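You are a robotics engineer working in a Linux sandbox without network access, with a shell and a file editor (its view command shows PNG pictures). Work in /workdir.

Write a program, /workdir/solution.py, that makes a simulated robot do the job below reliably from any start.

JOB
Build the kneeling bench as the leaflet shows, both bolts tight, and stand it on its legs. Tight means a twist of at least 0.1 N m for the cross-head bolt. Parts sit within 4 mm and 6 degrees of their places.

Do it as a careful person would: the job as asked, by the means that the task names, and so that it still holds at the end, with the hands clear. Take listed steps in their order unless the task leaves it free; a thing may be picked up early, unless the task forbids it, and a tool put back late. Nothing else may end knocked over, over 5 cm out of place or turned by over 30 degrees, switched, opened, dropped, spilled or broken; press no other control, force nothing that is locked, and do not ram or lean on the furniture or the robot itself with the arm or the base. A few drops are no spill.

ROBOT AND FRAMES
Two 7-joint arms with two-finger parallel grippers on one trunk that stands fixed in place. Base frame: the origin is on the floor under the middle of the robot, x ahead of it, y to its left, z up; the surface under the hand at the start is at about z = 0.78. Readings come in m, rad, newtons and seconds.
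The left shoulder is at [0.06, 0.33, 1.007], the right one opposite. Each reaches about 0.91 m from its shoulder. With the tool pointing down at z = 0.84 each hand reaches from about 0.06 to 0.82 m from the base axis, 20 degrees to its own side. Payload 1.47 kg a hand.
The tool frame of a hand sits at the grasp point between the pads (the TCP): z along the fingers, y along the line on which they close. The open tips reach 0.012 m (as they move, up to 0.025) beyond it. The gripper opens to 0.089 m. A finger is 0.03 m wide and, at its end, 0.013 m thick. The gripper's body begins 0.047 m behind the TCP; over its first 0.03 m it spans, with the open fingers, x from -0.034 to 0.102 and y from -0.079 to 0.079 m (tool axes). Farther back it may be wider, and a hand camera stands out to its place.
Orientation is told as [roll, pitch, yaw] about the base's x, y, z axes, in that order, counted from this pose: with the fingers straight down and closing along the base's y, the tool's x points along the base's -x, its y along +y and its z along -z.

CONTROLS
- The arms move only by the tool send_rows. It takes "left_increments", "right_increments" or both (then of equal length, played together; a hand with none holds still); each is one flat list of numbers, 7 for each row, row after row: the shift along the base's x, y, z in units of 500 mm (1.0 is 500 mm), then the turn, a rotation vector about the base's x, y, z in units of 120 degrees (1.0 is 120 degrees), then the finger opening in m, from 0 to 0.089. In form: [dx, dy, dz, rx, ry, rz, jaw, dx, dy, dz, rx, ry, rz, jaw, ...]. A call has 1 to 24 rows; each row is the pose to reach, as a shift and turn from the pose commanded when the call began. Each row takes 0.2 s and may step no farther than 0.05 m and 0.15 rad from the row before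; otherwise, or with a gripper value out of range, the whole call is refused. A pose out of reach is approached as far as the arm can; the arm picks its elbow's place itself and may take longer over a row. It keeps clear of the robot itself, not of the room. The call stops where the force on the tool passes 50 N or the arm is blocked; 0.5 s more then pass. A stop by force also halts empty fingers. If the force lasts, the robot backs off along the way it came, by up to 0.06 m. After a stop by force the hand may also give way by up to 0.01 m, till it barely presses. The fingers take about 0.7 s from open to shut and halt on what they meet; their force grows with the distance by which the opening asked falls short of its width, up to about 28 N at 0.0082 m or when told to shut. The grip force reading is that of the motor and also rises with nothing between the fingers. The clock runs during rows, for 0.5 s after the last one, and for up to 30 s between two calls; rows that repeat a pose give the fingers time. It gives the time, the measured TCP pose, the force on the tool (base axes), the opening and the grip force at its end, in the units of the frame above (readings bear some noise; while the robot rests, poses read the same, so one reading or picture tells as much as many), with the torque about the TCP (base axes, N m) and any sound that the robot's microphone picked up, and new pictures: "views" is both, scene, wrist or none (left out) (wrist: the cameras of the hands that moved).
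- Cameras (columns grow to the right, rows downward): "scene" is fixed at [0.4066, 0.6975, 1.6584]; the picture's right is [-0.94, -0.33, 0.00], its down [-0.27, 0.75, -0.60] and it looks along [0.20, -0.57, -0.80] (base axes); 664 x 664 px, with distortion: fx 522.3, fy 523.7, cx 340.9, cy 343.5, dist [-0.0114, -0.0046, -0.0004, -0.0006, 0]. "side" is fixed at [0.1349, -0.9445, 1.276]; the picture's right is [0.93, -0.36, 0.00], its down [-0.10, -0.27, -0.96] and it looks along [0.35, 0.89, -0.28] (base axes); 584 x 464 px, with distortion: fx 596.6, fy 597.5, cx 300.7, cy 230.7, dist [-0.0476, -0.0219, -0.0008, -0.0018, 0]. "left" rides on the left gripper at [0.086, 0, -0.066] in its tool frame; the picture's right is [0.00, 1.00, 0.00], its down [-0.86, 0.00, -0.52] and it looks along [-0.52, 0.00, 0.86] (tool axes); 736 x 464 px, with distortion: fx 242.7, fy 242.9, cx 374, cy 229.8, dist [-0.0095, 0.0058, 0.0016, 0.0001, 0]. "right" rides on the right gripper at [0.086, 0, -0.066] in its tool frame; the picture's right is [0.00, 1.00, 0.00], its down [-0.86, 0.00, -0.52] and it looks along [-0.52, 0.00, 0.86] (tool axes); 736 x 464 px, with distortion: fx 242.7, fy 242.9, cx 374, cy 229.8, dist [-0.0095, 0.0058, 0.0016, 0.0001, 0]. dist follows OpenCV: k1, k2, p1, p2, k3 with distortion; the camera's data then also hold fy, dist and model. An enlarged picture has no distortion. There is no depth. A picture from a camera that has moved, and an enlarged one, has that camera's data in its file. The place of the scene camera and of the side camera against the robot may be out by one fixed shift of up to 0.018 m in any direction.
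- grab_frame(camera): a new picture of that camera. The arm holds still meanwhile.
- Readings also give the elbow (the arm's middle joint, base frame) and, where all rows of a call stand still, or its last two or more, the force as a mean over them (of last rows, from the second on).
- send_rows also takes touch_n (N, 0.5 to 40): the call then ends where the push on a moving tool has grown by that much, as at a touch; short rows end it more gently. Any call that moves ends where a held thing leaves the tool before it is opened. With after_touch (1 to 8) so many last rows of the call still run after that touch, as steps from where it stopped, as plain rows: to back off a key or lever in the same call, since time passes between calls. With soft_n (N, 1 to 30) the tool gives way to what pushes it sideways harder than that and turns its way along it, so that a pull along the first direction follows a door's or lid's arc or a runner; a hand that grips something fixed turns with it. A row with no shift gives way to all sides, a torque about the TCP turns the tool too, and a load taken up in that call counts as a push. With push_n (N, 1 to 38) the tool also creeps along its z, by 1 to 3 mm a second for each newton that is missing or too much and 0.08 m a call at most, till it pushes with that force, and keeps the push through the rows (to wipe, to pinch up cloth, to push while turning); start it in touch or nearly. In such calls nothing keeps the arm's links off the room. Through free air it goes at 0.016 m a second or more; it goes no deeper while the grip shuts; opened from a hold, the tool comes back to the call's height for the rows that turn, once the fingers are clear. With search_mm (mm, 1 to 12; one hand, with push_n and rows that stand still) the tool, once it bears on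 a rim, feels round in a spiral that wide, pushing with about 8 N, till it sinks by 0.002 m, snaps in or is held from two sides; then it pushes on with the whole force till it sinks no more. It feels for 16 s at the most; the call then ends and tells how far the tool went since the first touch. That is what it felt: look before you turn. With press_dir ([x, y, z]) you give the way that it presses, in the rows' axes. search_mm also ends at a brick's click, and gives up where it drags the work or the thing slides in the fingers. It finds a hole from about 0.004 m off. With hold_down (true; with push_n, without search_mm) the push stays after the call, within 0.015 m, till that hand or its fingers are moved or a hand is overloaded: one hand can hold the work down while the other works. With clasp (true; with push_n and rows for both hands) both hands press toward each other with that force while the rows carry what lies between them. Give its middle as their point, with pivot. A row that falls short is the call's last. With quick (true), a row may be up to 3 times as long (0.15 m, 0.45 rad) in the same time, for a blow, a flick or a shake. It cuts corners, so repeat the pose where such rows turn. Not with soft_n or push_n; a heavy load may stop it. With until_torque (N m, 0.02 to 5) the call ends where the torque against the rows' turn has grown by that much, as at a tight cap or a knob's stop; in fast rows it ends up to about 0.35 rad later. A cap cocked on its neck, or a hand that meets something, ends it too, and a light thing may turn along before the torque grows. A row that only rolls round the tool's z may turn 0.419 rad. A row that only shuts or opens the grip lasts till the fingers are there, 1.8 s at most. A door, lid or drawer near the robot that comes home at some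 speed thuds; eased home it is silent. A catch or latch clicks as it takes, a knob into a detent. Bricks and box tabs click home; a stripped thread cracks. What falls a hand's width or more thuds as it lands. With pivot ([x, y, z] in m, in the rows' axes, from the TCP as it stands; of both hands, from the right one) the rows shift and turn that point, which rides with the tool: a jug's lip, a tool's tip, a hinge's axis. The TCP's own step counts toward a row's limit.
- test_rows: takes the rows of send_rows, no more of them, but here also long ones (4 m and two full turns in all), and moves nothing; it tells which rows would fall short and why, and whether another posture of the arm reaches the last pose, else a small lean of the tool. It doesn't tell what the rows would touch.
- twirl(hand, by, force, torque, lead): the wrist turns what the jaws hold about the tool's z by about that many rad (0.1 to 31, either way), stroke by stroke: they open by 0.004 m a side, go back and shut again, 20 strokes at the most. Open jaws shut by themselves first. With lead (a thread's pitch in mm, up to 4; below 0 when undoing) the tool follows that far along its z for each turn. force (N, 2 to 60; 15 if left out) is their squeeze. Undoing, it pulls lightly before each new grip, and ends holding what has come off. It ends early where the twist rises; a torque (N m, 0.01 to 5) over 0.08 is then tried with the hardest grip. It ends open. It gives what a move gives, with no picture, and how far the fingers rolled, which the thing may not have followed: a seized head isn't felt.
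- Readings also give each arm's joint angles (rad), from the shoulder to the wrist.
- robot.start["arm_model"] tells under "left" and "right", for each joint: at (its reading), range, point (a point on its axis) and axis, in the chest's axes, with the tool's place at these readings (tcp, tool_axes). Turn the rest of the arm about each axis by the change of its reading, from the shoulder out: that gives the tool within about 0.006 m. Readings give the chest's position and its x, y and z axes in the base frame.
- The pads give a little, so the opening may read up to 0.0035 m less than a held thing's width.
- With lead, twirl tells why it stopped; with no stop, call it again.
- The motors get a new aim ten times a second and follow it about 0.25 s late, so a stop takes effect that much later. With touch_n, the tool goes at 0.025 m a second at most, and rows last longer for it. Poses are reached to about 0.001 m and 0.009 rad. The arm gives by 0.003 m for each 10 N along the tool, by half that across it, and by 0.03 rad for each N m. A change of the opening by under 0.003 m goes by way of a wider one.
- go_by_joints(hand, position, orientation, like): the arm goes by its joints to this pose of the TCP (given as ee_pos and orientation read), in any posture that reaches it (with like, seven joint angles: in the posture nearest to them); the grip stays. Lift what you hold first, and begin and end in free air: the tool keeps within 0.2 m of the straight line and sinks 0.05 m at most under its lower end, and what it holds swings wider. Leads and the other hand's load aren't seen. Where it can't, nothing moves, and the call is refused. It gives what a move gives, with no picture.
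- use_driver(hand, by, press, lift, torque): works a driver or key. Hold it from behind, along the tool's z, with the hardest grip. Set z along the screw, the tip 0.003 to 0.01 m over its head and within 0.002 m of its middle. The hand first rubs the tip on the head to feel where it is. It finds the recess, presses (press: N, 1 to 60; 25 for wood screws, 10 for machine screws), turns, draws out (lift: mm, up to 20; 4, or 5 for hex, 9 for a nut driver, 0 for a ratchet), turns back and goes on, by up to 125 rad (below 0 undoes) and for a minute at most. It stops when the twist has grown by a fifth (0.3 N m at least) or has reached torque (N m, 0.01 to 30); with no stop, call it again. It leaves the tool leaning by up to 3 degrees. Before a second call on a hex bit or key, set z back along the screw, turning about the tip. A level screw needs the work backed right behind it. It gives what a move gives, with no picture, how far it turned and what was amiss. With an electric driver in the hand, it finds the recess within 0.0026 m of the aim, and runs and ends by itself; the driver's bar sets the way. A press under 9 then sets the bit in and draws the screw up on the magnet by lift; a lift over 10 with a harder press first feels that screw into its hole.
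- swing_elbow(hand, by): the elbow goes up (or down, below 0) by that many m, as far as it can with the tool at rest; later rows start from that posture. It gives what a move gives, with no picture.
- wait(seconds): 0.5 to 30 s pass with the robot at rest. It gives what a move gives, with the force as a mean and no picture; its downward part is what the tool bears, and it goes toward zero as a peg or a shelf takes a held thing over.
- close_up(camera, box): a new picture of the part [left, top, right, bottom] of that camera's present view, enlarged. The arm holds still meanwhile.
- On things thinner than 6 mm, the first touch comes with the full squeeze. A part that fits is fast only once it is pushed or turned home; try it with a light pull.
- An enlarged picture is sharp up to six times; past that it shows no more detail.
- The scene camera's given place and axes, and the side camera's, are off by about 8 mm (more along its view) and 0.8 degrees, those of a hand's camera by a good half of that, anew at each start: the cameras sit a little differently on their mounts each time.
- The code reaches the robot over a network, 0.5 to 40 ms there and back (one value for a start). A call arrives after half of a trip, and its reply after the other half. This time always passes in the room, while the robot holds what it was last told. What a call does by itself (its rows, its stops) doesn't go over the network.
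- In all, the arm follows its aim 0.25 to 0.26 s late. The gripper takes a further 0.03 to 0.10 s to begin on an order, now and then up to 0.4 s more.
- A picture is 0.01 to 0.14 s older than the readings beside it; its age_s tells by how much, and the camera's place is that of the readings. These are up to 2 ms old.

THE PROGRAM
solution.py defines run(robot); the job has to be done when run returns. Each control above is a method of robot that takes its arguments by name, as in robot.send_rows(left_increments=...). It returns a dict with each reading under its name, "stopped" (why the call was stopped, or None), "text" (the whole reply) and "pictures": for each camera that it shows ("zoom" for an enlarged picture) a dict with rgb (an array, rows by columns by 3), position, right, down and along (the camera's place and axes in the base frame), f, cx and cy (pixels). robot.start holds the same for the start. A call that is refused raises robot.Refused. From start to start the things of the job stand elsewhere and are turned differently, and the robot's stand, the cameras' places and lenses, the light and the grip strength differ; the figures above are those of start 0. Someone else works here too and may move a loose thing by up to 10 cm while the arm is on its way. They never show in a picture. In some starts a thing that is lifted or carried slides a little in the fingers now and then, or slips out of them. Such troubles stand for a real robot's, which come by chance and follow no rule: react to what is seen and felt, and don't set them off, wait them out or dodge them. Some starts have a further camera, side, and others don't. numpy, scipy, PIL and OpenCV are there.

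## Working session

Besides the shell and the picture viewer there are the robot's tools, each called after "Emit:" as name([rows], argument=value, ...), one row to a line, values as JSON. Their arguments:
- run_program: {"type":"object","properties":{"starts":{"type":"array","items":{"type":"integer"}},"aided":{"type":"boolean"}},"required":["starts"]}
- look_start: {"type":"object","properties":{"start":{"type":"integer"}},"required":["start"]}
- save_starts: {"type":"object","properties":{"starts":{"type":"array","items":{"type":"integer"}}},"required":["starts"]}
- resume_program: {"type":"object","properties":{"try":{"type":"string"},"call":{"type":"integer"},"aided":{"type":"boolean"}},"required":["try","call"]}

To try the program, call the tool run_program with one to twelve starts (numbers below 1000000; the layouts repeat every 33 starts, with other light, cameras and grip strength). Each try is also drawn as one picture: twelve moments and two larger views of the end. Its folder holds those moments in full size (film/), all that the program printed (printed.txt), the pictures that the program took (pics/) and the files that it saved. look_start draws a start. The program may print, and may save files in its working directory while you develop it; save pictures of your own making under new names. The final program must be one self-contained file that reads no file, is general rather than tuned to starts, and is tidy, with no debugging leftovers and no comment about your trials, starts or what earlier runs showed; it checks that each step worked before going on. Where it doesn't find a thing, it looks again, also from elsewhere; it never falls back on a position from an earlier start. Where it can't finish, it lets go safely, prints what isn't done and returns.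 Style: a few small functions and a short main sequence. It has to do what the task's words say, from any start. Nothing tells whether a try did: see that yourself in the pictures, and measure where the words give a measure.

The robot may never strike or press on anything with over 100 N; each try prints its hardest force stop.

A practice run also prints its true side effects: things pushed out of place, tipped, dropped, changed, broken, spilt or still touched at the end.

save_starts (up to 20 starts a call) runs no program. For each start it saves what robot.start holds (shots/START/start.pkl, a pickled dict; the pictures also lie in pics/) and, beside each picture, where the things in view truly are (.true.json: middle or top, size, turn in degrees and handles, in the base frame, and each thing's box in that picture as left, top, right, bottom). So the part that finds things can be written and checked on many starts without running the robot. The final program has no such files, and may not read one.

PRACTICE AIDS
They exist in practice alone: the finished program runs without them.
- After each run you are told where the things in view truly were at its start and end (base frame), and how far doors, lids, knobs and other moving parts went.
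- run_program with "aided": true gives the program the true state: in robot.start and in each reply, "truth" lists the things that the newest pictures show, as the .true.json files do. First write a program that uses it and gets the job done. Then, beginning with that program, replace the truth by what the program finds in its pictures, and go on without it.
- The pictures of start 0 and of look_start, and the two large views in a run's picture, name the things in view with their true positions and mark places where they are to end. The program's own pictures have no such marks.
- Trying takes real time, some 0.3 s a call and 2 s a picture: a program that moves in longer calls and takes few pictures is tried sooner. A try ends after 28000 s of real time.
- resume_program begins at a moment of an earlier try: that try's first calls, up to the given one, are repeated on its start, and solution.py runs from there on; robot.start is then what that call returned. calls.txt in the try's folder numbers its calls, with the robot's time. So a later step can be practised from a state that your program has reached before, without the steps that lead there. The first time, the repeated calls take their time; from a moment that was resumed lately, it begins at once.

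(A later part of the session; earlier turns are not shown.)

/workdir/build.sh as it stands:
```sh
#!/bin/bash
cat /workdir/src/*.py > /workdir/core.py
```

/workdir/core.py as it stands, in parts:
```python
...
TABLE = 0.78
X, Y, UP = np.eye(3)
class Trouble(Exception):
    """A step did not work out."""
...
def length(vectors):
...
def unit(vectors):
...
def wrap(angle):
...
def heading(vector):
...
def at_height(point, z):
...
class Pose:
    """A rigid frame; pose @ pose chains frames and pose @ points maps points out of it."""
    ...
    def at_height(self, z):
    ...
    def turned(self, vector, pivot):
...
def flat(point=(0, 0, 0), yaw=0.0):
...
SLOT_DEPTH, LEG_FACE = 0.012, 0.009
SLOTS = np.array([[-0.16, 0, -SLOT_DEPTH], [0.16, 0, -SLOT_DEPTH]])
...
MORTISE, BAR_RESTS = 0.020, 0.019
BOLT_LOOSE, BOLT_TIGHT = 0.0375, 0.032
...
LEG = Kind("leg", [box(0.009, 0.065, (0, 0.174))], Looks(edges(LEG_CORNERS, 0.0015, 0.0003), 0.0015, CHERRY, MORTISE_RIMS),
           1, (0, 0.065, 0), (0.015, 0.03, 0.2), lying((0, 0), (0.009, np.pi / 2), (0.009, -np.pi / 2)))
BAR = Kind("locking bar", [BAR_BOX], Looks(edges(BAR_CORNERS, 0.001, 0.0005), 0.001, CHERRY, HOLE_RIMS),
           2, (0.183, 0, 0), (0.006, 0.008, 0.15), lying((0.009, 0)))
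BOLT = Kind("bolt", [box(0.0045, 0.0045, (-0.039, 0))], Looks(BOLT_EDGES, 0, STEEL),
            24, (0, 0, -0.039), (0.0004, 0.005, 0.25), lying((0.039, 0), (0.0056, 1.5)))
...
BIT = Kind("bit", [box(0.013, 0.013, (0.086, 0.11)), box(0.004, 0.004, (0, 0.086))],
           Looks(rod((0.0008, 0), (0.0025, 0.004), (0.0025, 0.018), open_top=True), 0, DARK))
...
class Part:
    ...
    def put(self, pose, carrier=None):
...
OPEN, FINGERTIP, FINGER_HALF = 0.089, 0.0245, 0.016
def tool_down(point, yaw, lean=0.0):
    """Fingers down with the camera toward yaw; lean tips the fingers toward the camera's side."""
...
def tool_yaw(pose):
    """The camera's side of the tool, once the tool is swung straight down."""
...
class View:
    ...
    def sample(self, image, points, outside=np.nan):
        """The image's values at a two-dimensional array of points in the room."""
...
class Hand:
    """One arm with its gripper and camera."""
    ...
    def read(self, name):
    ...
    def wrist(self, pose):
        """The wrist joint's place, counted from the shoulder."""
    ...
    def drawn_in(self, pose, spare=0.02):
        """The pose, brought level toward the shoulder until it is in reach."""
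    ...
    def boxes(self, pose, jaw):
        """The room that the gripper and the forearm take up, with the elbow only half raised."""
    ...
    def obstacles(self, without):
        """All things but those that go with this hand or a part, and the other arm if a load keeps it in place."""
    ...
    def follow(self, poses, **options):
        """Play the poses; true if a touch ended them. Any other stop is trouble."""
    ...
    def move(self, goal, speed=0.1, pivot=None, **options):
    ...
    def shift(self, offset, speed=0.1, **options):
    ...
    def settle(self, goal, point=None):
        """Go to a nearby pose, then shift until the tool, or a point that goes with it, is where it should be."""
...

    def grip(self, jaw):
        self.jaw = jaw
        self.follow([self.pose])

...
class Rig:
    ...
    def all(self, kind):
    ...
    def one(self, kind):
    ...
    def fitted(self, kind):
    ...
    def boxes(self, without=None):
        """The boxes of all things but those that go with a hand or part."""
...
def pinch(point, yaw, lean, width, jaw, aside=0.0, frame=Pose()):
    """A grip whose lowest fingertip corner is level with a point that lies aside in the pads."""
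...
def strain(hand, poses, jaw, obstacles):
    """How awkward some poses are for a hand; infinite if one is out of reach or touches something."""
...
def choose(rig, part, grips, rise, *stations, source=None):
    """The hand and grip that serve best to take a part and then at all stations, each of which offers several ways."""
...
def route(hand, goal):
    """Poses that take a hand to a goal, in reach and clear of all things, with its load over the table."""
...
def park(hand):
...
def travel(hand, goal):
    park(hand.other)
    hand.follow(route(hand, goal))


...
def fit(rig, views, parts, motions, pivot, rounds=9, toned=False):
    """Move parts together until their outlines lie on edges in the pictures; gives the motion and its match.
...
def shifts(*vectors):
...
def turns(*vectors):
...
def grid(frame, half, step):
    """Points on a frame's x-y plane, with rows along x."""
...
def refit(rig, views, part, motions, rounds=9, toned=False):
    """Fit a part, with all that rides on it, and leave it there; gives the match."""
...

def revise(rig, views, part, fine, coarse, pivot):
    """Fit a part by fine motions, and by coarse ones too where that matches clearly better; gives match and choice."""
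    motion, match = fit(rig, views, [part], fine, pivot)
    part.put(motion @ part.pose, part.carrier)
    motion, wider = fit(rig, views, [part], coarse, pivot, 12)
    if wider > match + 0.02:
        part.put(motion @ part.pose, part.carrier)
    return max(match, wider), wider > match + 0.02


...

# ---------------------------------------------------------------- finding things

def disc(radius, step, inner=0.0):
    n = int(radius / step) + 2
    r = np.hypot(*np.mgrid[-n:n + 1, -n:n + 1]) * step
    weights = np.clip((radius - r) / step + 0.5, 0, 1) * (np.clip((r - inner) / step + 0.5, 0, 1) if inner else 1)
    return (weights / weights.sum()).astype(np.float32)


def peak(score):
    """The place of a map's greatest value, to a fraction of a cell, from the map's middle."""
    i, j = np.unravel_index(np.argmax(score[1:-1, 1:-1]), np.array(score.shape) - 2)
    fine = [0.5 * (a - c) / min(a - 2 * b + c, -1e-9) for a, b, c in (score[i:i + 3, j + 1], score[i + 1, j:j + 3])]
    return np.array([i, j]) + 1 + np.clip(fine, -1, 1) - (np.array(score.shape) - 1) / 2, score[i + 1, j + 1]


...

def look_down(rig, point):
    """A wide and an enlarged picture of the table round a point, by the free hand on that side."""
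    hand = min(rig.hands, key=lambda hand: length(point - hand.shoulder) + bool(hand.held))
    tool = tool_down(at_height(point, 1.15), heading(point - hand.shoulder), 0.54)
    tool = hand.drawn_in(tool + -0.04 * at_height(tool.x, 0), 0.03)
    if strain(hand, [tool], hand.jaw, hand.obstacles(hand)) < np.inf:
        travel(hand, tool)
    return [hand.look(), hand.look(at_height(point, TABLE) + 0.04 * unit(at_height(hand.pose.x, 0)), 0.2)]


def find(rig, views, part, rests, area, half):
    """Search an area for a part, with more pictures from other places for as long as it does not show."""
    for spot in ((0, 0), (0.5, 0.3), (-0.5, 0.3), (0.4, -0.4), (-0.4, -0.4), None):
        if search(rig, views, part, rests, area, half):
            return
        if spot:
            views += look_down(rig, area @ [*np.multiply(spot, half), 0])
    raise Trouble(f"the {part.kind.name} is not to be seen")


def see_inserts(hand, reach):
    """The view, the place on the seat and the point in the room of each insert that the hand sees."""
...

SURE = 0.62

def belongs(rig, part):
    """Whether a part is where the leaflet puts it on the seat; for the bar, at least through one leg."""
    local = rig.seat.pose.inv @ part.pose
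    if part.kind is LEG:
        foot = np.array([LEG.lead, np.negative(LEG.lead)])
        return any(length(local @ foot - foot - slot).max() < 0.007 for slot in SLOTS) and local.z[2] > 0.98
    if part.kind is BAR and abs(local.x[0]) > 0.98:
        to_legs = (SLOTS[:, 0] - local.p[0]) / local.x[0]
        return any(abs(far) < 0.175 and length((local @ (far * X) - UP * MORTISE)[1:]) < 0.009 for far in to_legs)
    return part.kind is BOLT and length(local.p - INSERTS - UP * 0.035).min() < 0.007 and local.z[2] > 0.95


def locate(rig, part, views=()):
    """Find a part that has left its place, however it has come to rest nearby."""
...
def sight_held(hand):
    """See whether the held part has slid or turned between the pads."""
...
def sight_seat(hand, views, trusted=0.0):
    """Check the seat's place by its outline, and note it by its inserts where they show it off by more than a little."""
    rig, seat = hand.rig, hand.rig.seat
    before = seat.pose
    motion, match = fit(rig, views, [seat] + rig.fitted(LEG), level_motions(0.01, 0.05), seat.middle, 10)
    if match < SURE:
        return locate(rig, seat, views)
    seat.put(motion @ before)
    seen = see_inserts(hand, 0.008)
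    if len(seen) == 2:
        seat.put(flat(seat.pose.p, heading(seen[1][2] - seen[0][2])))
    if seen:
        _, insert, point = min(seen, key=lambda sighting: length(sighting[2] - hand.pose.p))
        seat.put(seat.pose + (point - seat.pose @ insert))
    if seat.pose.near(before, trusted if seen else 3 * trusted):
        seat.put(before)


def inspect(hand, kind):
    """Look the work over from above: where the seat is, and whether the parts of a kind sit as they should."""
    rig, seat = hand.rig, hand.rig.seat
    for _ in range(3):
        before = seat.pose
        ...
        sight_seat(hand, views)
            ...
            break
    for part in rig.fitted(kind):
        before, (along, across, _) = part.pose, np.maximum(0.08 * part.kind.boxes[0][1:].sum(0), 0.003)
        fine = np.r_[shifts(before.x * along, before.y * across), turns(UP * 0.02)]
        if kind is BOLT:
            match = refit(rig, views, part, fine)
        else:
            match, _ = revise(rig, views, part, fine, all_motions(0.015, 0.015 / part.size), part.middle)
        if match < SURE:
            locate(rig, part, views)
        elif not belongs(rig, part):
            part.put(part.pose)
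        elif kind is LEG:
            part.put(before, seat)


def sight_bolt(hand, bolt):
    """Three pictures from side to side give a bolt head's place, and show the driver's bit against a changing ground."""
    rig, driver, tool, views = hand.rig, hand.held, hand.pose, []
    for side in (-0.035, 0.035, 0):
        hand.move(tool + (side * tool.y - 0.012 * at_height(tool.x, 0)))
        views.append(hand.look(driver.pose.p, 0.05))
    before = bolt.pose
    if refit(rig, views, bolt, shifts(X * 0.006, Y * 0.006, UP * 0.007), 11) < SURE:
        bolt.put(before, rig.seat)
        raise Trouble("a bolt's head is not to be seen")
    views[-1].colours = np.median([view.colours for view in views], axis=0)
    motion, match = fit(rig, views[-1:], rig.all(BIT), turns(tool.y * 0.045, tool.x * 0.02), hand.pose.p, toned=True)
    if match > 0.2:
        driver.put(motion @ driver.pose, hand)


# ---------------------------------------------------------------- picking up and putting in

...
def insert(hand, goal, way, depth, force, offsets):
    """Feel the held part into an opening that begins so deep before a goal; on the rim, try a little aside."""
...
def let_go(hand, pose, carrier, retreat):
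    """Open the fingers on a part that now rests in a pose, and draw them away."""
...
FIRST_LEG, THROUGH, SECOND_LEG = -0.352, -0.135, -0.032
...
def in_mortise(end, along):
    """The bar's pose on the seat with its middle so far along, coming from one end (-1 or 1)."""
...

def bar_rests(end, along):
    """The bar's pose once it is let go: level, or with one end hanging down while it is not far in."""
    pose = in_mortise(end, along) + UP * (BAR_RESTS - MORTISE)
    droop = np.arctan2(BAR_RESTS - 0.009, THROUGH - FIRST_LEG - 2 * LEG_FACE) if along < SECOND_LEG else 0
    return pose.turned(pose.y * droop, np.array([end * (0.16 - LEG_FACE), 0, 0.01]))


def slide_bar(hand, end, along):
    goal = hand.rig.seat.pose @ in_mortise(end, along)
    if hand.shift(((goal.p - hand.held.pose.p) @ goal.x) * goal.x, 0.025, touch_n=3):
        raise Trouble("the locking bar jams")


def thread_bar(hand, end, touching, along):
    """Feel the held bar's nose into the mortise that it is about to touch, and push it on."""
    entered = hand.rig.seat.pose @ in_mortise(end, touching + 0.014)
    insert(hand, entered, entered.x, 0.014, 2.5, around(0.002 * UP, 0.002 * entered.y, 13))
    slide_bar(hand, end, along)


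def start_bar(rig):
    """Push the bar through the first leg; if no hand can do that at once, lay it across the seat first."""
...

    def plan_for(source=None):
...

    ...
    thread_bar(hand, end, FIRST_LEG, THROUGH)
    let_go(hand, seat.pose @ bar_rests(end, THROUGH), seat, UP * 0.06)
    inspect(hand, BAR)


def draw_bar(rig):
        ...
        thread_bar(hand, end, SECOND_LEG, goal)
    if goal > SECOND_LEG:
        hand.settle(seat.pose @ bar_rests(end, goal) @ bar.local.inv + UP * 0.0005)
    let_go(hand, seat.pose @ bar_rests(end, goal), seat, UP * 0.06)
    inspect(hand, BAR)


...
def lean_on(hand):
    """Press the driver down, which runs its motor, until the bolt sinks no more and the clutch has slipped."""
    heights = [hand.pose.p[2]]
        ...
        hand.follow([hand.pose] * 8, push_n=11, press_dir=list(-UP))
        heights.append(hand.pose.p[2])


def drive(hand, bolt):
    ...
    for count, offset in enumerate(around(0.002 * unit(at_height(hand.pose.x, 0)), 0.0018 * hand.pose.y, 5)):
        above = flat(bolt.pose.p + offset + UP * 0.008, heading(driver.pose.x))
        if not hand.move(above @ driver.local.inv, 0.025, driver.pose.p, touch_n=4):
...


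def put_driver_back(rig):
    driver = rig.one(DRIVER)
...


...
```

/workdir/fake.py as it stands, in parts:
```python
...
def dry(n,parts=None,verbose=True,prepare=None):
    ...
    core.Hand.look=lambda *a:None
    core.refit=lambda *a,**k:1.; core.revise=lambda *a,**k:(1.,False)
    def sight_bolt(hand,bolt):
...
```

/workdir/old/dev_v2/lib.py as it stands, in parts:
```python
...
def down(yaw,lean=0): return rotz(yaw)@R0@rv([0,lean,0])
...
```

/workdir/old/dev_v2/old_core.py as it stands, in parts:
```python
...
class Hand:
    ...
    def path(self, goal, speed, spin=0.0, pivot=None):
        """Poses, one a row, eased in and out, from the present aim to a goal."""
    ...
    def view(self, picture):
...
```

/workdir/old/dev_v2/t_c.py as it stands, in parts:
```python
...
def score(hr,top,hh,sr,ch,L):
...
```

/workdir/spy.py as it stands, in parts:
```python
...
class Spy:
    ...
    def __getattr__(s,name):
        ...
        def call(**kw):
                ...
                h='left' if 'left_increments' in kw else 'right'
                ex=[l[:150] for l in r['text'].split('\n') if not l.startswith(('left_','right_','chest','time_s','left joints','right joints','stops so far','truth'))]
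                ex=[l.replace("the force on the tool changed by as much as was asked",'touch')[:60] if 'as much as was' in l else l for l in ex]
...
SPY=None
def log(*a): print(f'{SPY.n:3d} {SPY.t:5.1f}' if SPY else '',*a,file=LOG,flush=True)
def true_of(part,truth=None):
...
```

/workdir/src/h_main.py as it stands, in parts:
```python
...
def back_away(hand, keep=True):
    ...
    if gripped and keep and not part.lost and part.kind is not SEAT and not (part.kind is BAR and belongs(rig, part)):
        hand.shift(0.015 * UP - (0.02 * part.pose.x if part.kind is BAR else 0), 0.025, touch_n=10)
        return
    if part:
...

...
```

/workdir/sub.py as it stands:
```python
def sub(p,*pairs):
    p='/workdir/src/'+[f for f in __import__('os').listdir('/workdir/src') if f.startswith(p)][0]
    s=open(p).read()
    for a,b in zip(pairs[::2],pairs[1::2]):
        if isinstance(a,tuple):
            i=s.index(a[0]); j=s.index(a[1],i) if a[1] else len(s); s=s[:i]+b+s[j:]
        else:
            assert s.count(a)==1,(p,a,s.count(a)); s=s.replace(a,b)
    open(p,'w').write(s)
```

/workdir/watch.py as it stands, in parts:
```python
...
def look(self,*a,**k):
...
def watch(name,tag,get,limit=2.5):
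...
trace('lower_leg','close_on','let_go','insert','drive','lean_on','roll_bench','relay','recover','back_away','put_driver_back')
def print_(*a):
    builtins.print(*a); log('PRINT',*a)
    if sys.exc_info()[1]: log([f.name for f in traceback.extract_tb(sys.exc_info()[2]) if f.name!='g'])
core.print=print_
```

```bash
cd /workdir; python - <<'E'
from sub import sub
sub('c','''    def grip(self, jaw):
''','''    def raise_elbow(self):
        line, elbow = unit(self.wrist(self.pose)), self.read("elbow") - self.shoulder
        aside = elbow - (elbow @ line) * line
        highest = length(aside) * length(line[:2])
        if aside[2] < 0.85 * highest - 0.01:
            self.rig.call("swing_elbow", hand=self.side, by=float(0.97 * highest - aside[2]))

    def grip(self, jaw):
''')
sub('d','''    park(hand.other)
    hand.follow(route(hand, goal))
''','''    """Take a hand to a goal with the other one out of the way, and its elbow up before it sets out and goes down."""
    park(hand.other)
    poses = route(hand, goal)
    summit = len(poses) - np.argmax([round(pose.p[2], 3) for pose in poses[::-1]] or [0])
    for stretch in filter(None, (poses[:summit], poses[summit:])):
        hand.raise_elbow()
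        hand.follow(stretch)
''')
sub('e','''def revise(''','''def likeliest(rig, views, part, poses, motions):
    """Fit a part from each of some poses and leave it in the best; gives the match and that pose's number."""
    fits = []
    for number, pose in enumerate(poses):
        part.put(pose, part.carrier)
        fits.append((refit(rig, views, part, motions), number, part.pose))
    match, number, pose = max(fits, key=first)
    part.put(pose, part.carrier)
    return match, number


def revise(''')
sub('f',('def disc(','def peak('),'''def ring_mean(image, outer, inner=0.0):
    """For each cell of a patch, the mean over a ring round it."""
    n = int(outer / CELL) + 2
    r = np.hypot(*np.mgrid[-n:n + 1, -n:n + 1])
    weights = np.clip(outer / CELL - r + 0.5, 0, 1) * (np.clip(r - inner / CELL + 0.5, 0, 1) if inner else 1)
    return cv2.filter2D(image, -1, (weights / weights.sum()).astype(np.float32))


''',
('def peak(','def look_down'),'''def peak(score, near):
    """The point, to a fraction of a cell, at which a patch round a point has its greatest value; and that value."""
    i, j = np.unravel_index(np.argmax(score[1:-1, 1:-1]), np.array(score.shape) - 2)
    fine = [0.5 * (a - c) / min(a - 2 * b + c, -1e-9) for a, b, c in (score[i:i + 3, j + 1], score[i + 1, j:j + 3])]
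    cells = np.array([i, j]) + 1 + np.clip(fine, -1, 1) - (np.array(score.shape) - 1) / 2
    return near + [*(cells * CELL), 0], score[i + 1, j + 1]


def find_insert(view, near, reach):
    """A brass ring round a dark hole, within reach of a point; gives the point and the match."""
    patch = np.nan_to_num(view.sample(view.rgb.astype(np.float32), grid(flat(near), reach + 0.011, CELL)))
    light = np.log(patch.sum(2) + 30)
    yellow = (patch[..., 1] - patch[..., 2]) / (patch[..., 0] + 20)
    ring = ring_mean(yellow, 0.0064, 0.0048) - ring_mean(yellow, 0.0080, 0.0064)
    dark = ring_mean(light, 0.0062, 0.0042) - ring_mean(light, 0.0027)
    return peak(ring * np.clip(dark, 0, 0.6) / 0.6, near)


def find_head(view, near):
    """The bright steel rim of a bolt's head close to a point; gives the point and the match."""
    steel = view.sample(view.colours, grid(flat(near), 0.016, CELL)) @ np.float32([-1, 0, 2])
    steel = np.nan_to_num(steel, nan=np.median(np.nan_to_num(steel)))
    return peak(ring_mean(steel, 0.0051, 0.0036) - ring_mean(steel, 0.0067, 0.0051), near)


def meeting(sightings):
    """The point nearest to all the rays, each given by a view and a point that lies on it."""
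    rays = [(np.eye(3) - np.outer(*[unit(point - view.camera.p)] * 2), point) for view, point in sightings]
    return np.linalg.solve(sum(across for across, _ in rays), sum(across @ point for across, point in rays))


''',
'''# ---------------------------------------------------------------- finding things

''','''# ---------------------------------------------------------------- finding things

CELL = 0.0002


''',
('def look_down','def find(rig'),'''def look_down(rig, point):
    """A wide and an enlarged picture of the table round a point, by the hand that has a load or else the nearer one."""
    hand = min(rig.hands, key=lambda hand: length(point - hand.shoulder) - bool(hand.held))
    tool = tool_down(at_height(point, 1.15), heading(point - hand.shoulder), 0.54)
    if hand.held:
        tool = Pose(at_height(point, 1.19), hand.pose.R)
    tool = hand.drawn_in(tool + -0.04 * at_height(tool.x, 0), 0.03)
    if strain(hand, [tool], hand.jaw, hand.obstacles(hand)) < np.inf:
        travel(hand, tool)
    return [hand.look(), hand.look(at_height(point, TABLE) + 0.04 * unit(at_height(hand.pose.x, 0)), 0.2)]


''',
'SURE = 0.62','SURE = 0.57',
'abs(far) < 0.175','abs(far) < 0.19',
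'''    if match < SURE:
        return locate(rig, seat, views)
    seat.put(motion @ before)
    seen = see_inserts(hand, 0.008)
''','''    seat.put(motion @ before if match > SURE else before)
    seen = see_inserts(hand, 0.008)
    if match < SURE and not seen:
        return locate(rig, seat, views)
''',
('    for part in rig.fitted(kind):\n        before, (along',None),'''    for part in rig.fitted(kind):
        before, play = part.pose, np.maximum(0.08 * part.kind.boxes[0][1:].sum(0), 0.003) * (1, 0.6, 1)
        poses = [before]
        if kind is LEG:
            slot = seat.pose @ Pose(min(SLOTS, key=lambda slot: length(slot - part.local.p)))
            poses = [slot, slot + UP * SLOT_DEPTH] + [slot.turned(side * 0.092 * slot.x, slot @ (-side * Y * 0.065))
                                                      for side in (-1, 1)]
        match, number = likeliest(rig, views, part, poses,
                                  np.r_[shifts(before.x * play[0], before.y * play[1]), turns(UP * 0.02)])
        if match < SURE:
            locate(rig, part, views)
        elif number or not belongs(rig, part):
            part.put(part.pose)
        elif kind is LEG:
            part.put(poses[0], seat)


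def sight_bolt(hand, bolt):
    """Three pictures from side to side give a bolt head's place, and show the driver's bit against a changing ground."""
    rig, driver, tool, views = hand.rig, hand.held, hand.pose, []
    for side in (-0.038, 0.038, 0):
        hand.move(tool + (side * tool.y - 0.012 * at_height(tool.x, 0)))
        views.append(hand.look(driver.pose.p, 0.055))
    seen = [(view, point) for view in views for point, match in [find_head(view, bolt.pose.p)] if match > 0.5]
    if len(seen) < 2:
        raise Trouble("a bolt's head is not to be seen")
    bolt.put(Pose(meeting(seen) + UP * 0.0018, bolt.pose.R), rig.seat)
    views[-1].colours = np.median([view.colours for view in views], axis=0)
    motion, match = fit(rig, views[-1:], rig.all(BIT), turns(tool.y * 0.045, tool.x * 0.02), hand.pose.p, toned=True)
    if match > 0.2:
        driver.put(motion @ driver.pose, hand)
''')
sub('g',('def bar_rests','def thread_bar'),'''def bar_rests(end, along):
    """The bar's pose once it is let go: level, or with its nose hanging down until that is in the second leg."""
    pose = in_mortise(end, along) + UP * (BAR_RESTS - MORTISE)
    droop = np.arctan2(BAR_RESTS - 0.009, max(along, THROUGH) - FIRST_LEG - 2 * LEG_FACE) if along < SECOND_LEG else 0
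    return pose.turned(pose.y * droop, np.array([end * (0.16 - LEG_FACE), 0, 0.01]))


def slide_bar(hand, end, along):
    """Push the held bar along its mortise, with a new start wherever it rubs."""
    for _ in range(4):
        if not hand.move(hand.rig.seat.pose @ in_mortise(end, along) @ hand.held.local.inv, 0.025, touch_n=3):
            return


def leave_bar(hand, end):
    seat = hand.rig.seat
    let_go(hand, seat.pose @ bar_rests(end, -end * (seat.pose.inv @ hand.held.pose.p)[0]), seat, UP * 0.06)
    inspect(hand, BAR)


''',
'''    let_go(hand, seat.pose @ bar_rests(end, THROUGH), seat, UP * 0.06)
    inspect(hand, BAR)
''','''    leave_bar(hand, end)
''',
'''    if goal > SECOND_LEG:
        hand.settle(seat.pose @ bar_rests(end, goal) @ bar.local.inv + UP * 0.0005)
    let_go(hand, seat.pose @ bar_rests(end, goal), seat, UP * 0.06)
    inspect(hand, BAR)
''','''    if goal > SECOND_LEG and length(bar.pose.p - seat.pose @ in_mortise(end, goal).p) < 0.03:
        hand.settle(seat.pose @ bar_rests(end, goal) @ bar.local.inv + UP * 0.0005)
    leave_bar(hand, end)
''',
'''    """Press the driver down, which runs its motor, until the bolt sinks no more and the clutch has slipped."""''',
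'''    """Press the driver down, which runs its motor, until the bolt sinks no more; gives how far it sank."""''',
'''        heights.append(hand.pose.p[2])
''','''        heights.append(hand.pose.p[2])
    return heights[0] - heights[-1]
''',
('        above = flat(bolt.pose.p + offset','def put_driver_back'),'''        above, sank = flat(bolt.pose.p + offset + UP * 0.009, heading(driver.pose.x)), 0
        if not hand.move(above @ driver.local.inv, 0.025, driver.pose.p, touch_n=4):
            hand.settle(above @ driver.local.inv, above.p)
            hand.shift(-UP * 0.02, 0.02, touch_n=3)
            sank = lean_on(hand)
        hand.shift(UP * 0.035, 0.04)
        sight_held(hand)
        sight_bolt(hand, bolt)
        if bolt.local.p[2] < BOLT_TIGHT + 0.0022 and (count or sank > 0.0055):
            return
    raise Trouble("a bolt does not draw tight")


''')
sub('h','''        hand.shift(0.015 * UP - (0.02 * part.pose.x if part.kind is BAR else 0), 0.025, touch_n=10)
''','')
s=open('fake.py').read()
s=s.replace("core.refit=lambda","core.Hand.raise_elbow=lambda s:None; core.refit=lambda")
open('fake.py','w').write(s)
s=open('watch.py').read()
s+='''
TROUBLES=[0]; T0=time.time(); LIMIT=[4,2600]
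class Abort(Exception): pass
def print_(*a):
    builtins.print(*[str(x)[:130] for x in a]); log('PRINT',*a); TROUBLES[0]+=1
    if sys.exc_info()[1]:
        log([f.name for f in traceback.extract_tb(sys.exc_info()[2]) if f.name!='g'])
        if TROUBLES[0]>=LIMIT[0] or time.time()-T0>LIMIT[1]: raise Abort()
core.print=print_
old_raise=Hand.raise_elbow
def raise_elbow(h):
    n,e,p=spy.SPY.n,h.read('elbow'),h.pose; old_raise(h)
    if spy.SPY.n>n: log('  elbow',h.side,e,h.read('elbow'),'tool moved',length(h.pose.p-p.p).round(4),h.rig.reading['stopped'])
Hand.raise_elbow=raise_elbow
def measure_twist(rig):
    for b in rig.all(BOLT):
        plan=choose(rig,b,[pinch(-0.0033*UP,0,0,.011,.024)],.05); h=plan.hand; h.jaw=.024
        g=(plan.ways[0][0]@plan.grip.pose).at_height(.8288+FINGERTIP)
        travel(h,g+UP*.05); h.look(); y0=true_of(b)['yaw']
        h.settle(g+UP*.01); h.move(g,.02,touch_n=4); h.grip(0); r=rig.call('wait',seconds=2.); m0=r[h.side+'_moment'][2]; a0=tool_yaw(h.pose); out=[]
        for k in range(7):
            h.follow([h.pose.turned(-UP*.02*(j+1),h.pose.p) for j in range(2)]); r=rig.call('wait',seconds=1.); h.look(); m=r[h.side+'_moment'][2]-m0
            out.append(f"{np.degrees(wrap(a0-tool_yaw(h.pose))):.0f}/{y0-true_of(b)['yaw']:.0f}/{m:.2f}")
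        builtins.print('twist hand/bolt/Nm',h.opening,*out)
        h.grip(.024); h.shift(UP*.06)
def with_twist():
    S=list(core.STEPS); done=[]
    S.insert(5,('twist',lambda rig:done or (done.append(1),measure_twist(rig)))); core.STEPS=tuple(S)
'''
s=s.replace('''def print_(*a):
    builtins.print(*a); log('PRINT',*a)
    if sys.exc_info()[1]: log([f.name for f in traceback.extract_tb(sys.exc_info()[2]) if f.name!='g'])
core.print=print_
''','')
open('watch.py','w').write(s)
s=open('spy.py').read()
s=s.replace("'stops so far','truth'","'stops so far','truth','hardest press'")
open('spy.py','w').write(s)
E
./build.sh; python fake.py 3 19; cat > solution.py <<'E'
import sys; sys.path.insert(0,'/workdir')
import watch
watch.with_twist()
from spy import run
E
sed -n '/^def back_away/,/^def recover/p' src/h_main.py
```

```text
3 ok t=471 calls=220 cpu=23 
19 ok t=437 calls=211 cpu=25 
def back_away(hand, keep=True):
    """Get a hand clear of the work; a part that it cannot keep is set down, and is then to be looked for."""
    rig, part = hand.rig, hand.held
    gripped = part and hand.opening > 0.004
    if gripped and keep and not part.lost and part.kind is not SEAT and not (part.kind is BAR and belongs(rig, part)):
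        return
    if part:
        if gripped:
            hand.shift(-UP * 0.12, 0.025, touch_n=3)
        part.put(part.pose)
        part.lost = True
    if part or hand.pose.p[2] < TRAVEL:
        hand.grip(max(hand.jaw, hand.wide))
        hand.move(hand.drawn_in(hand.pose @ Pose(-0.06 * UP), 0.005), 0.025, touch_n=10)


def recover(rig):
```

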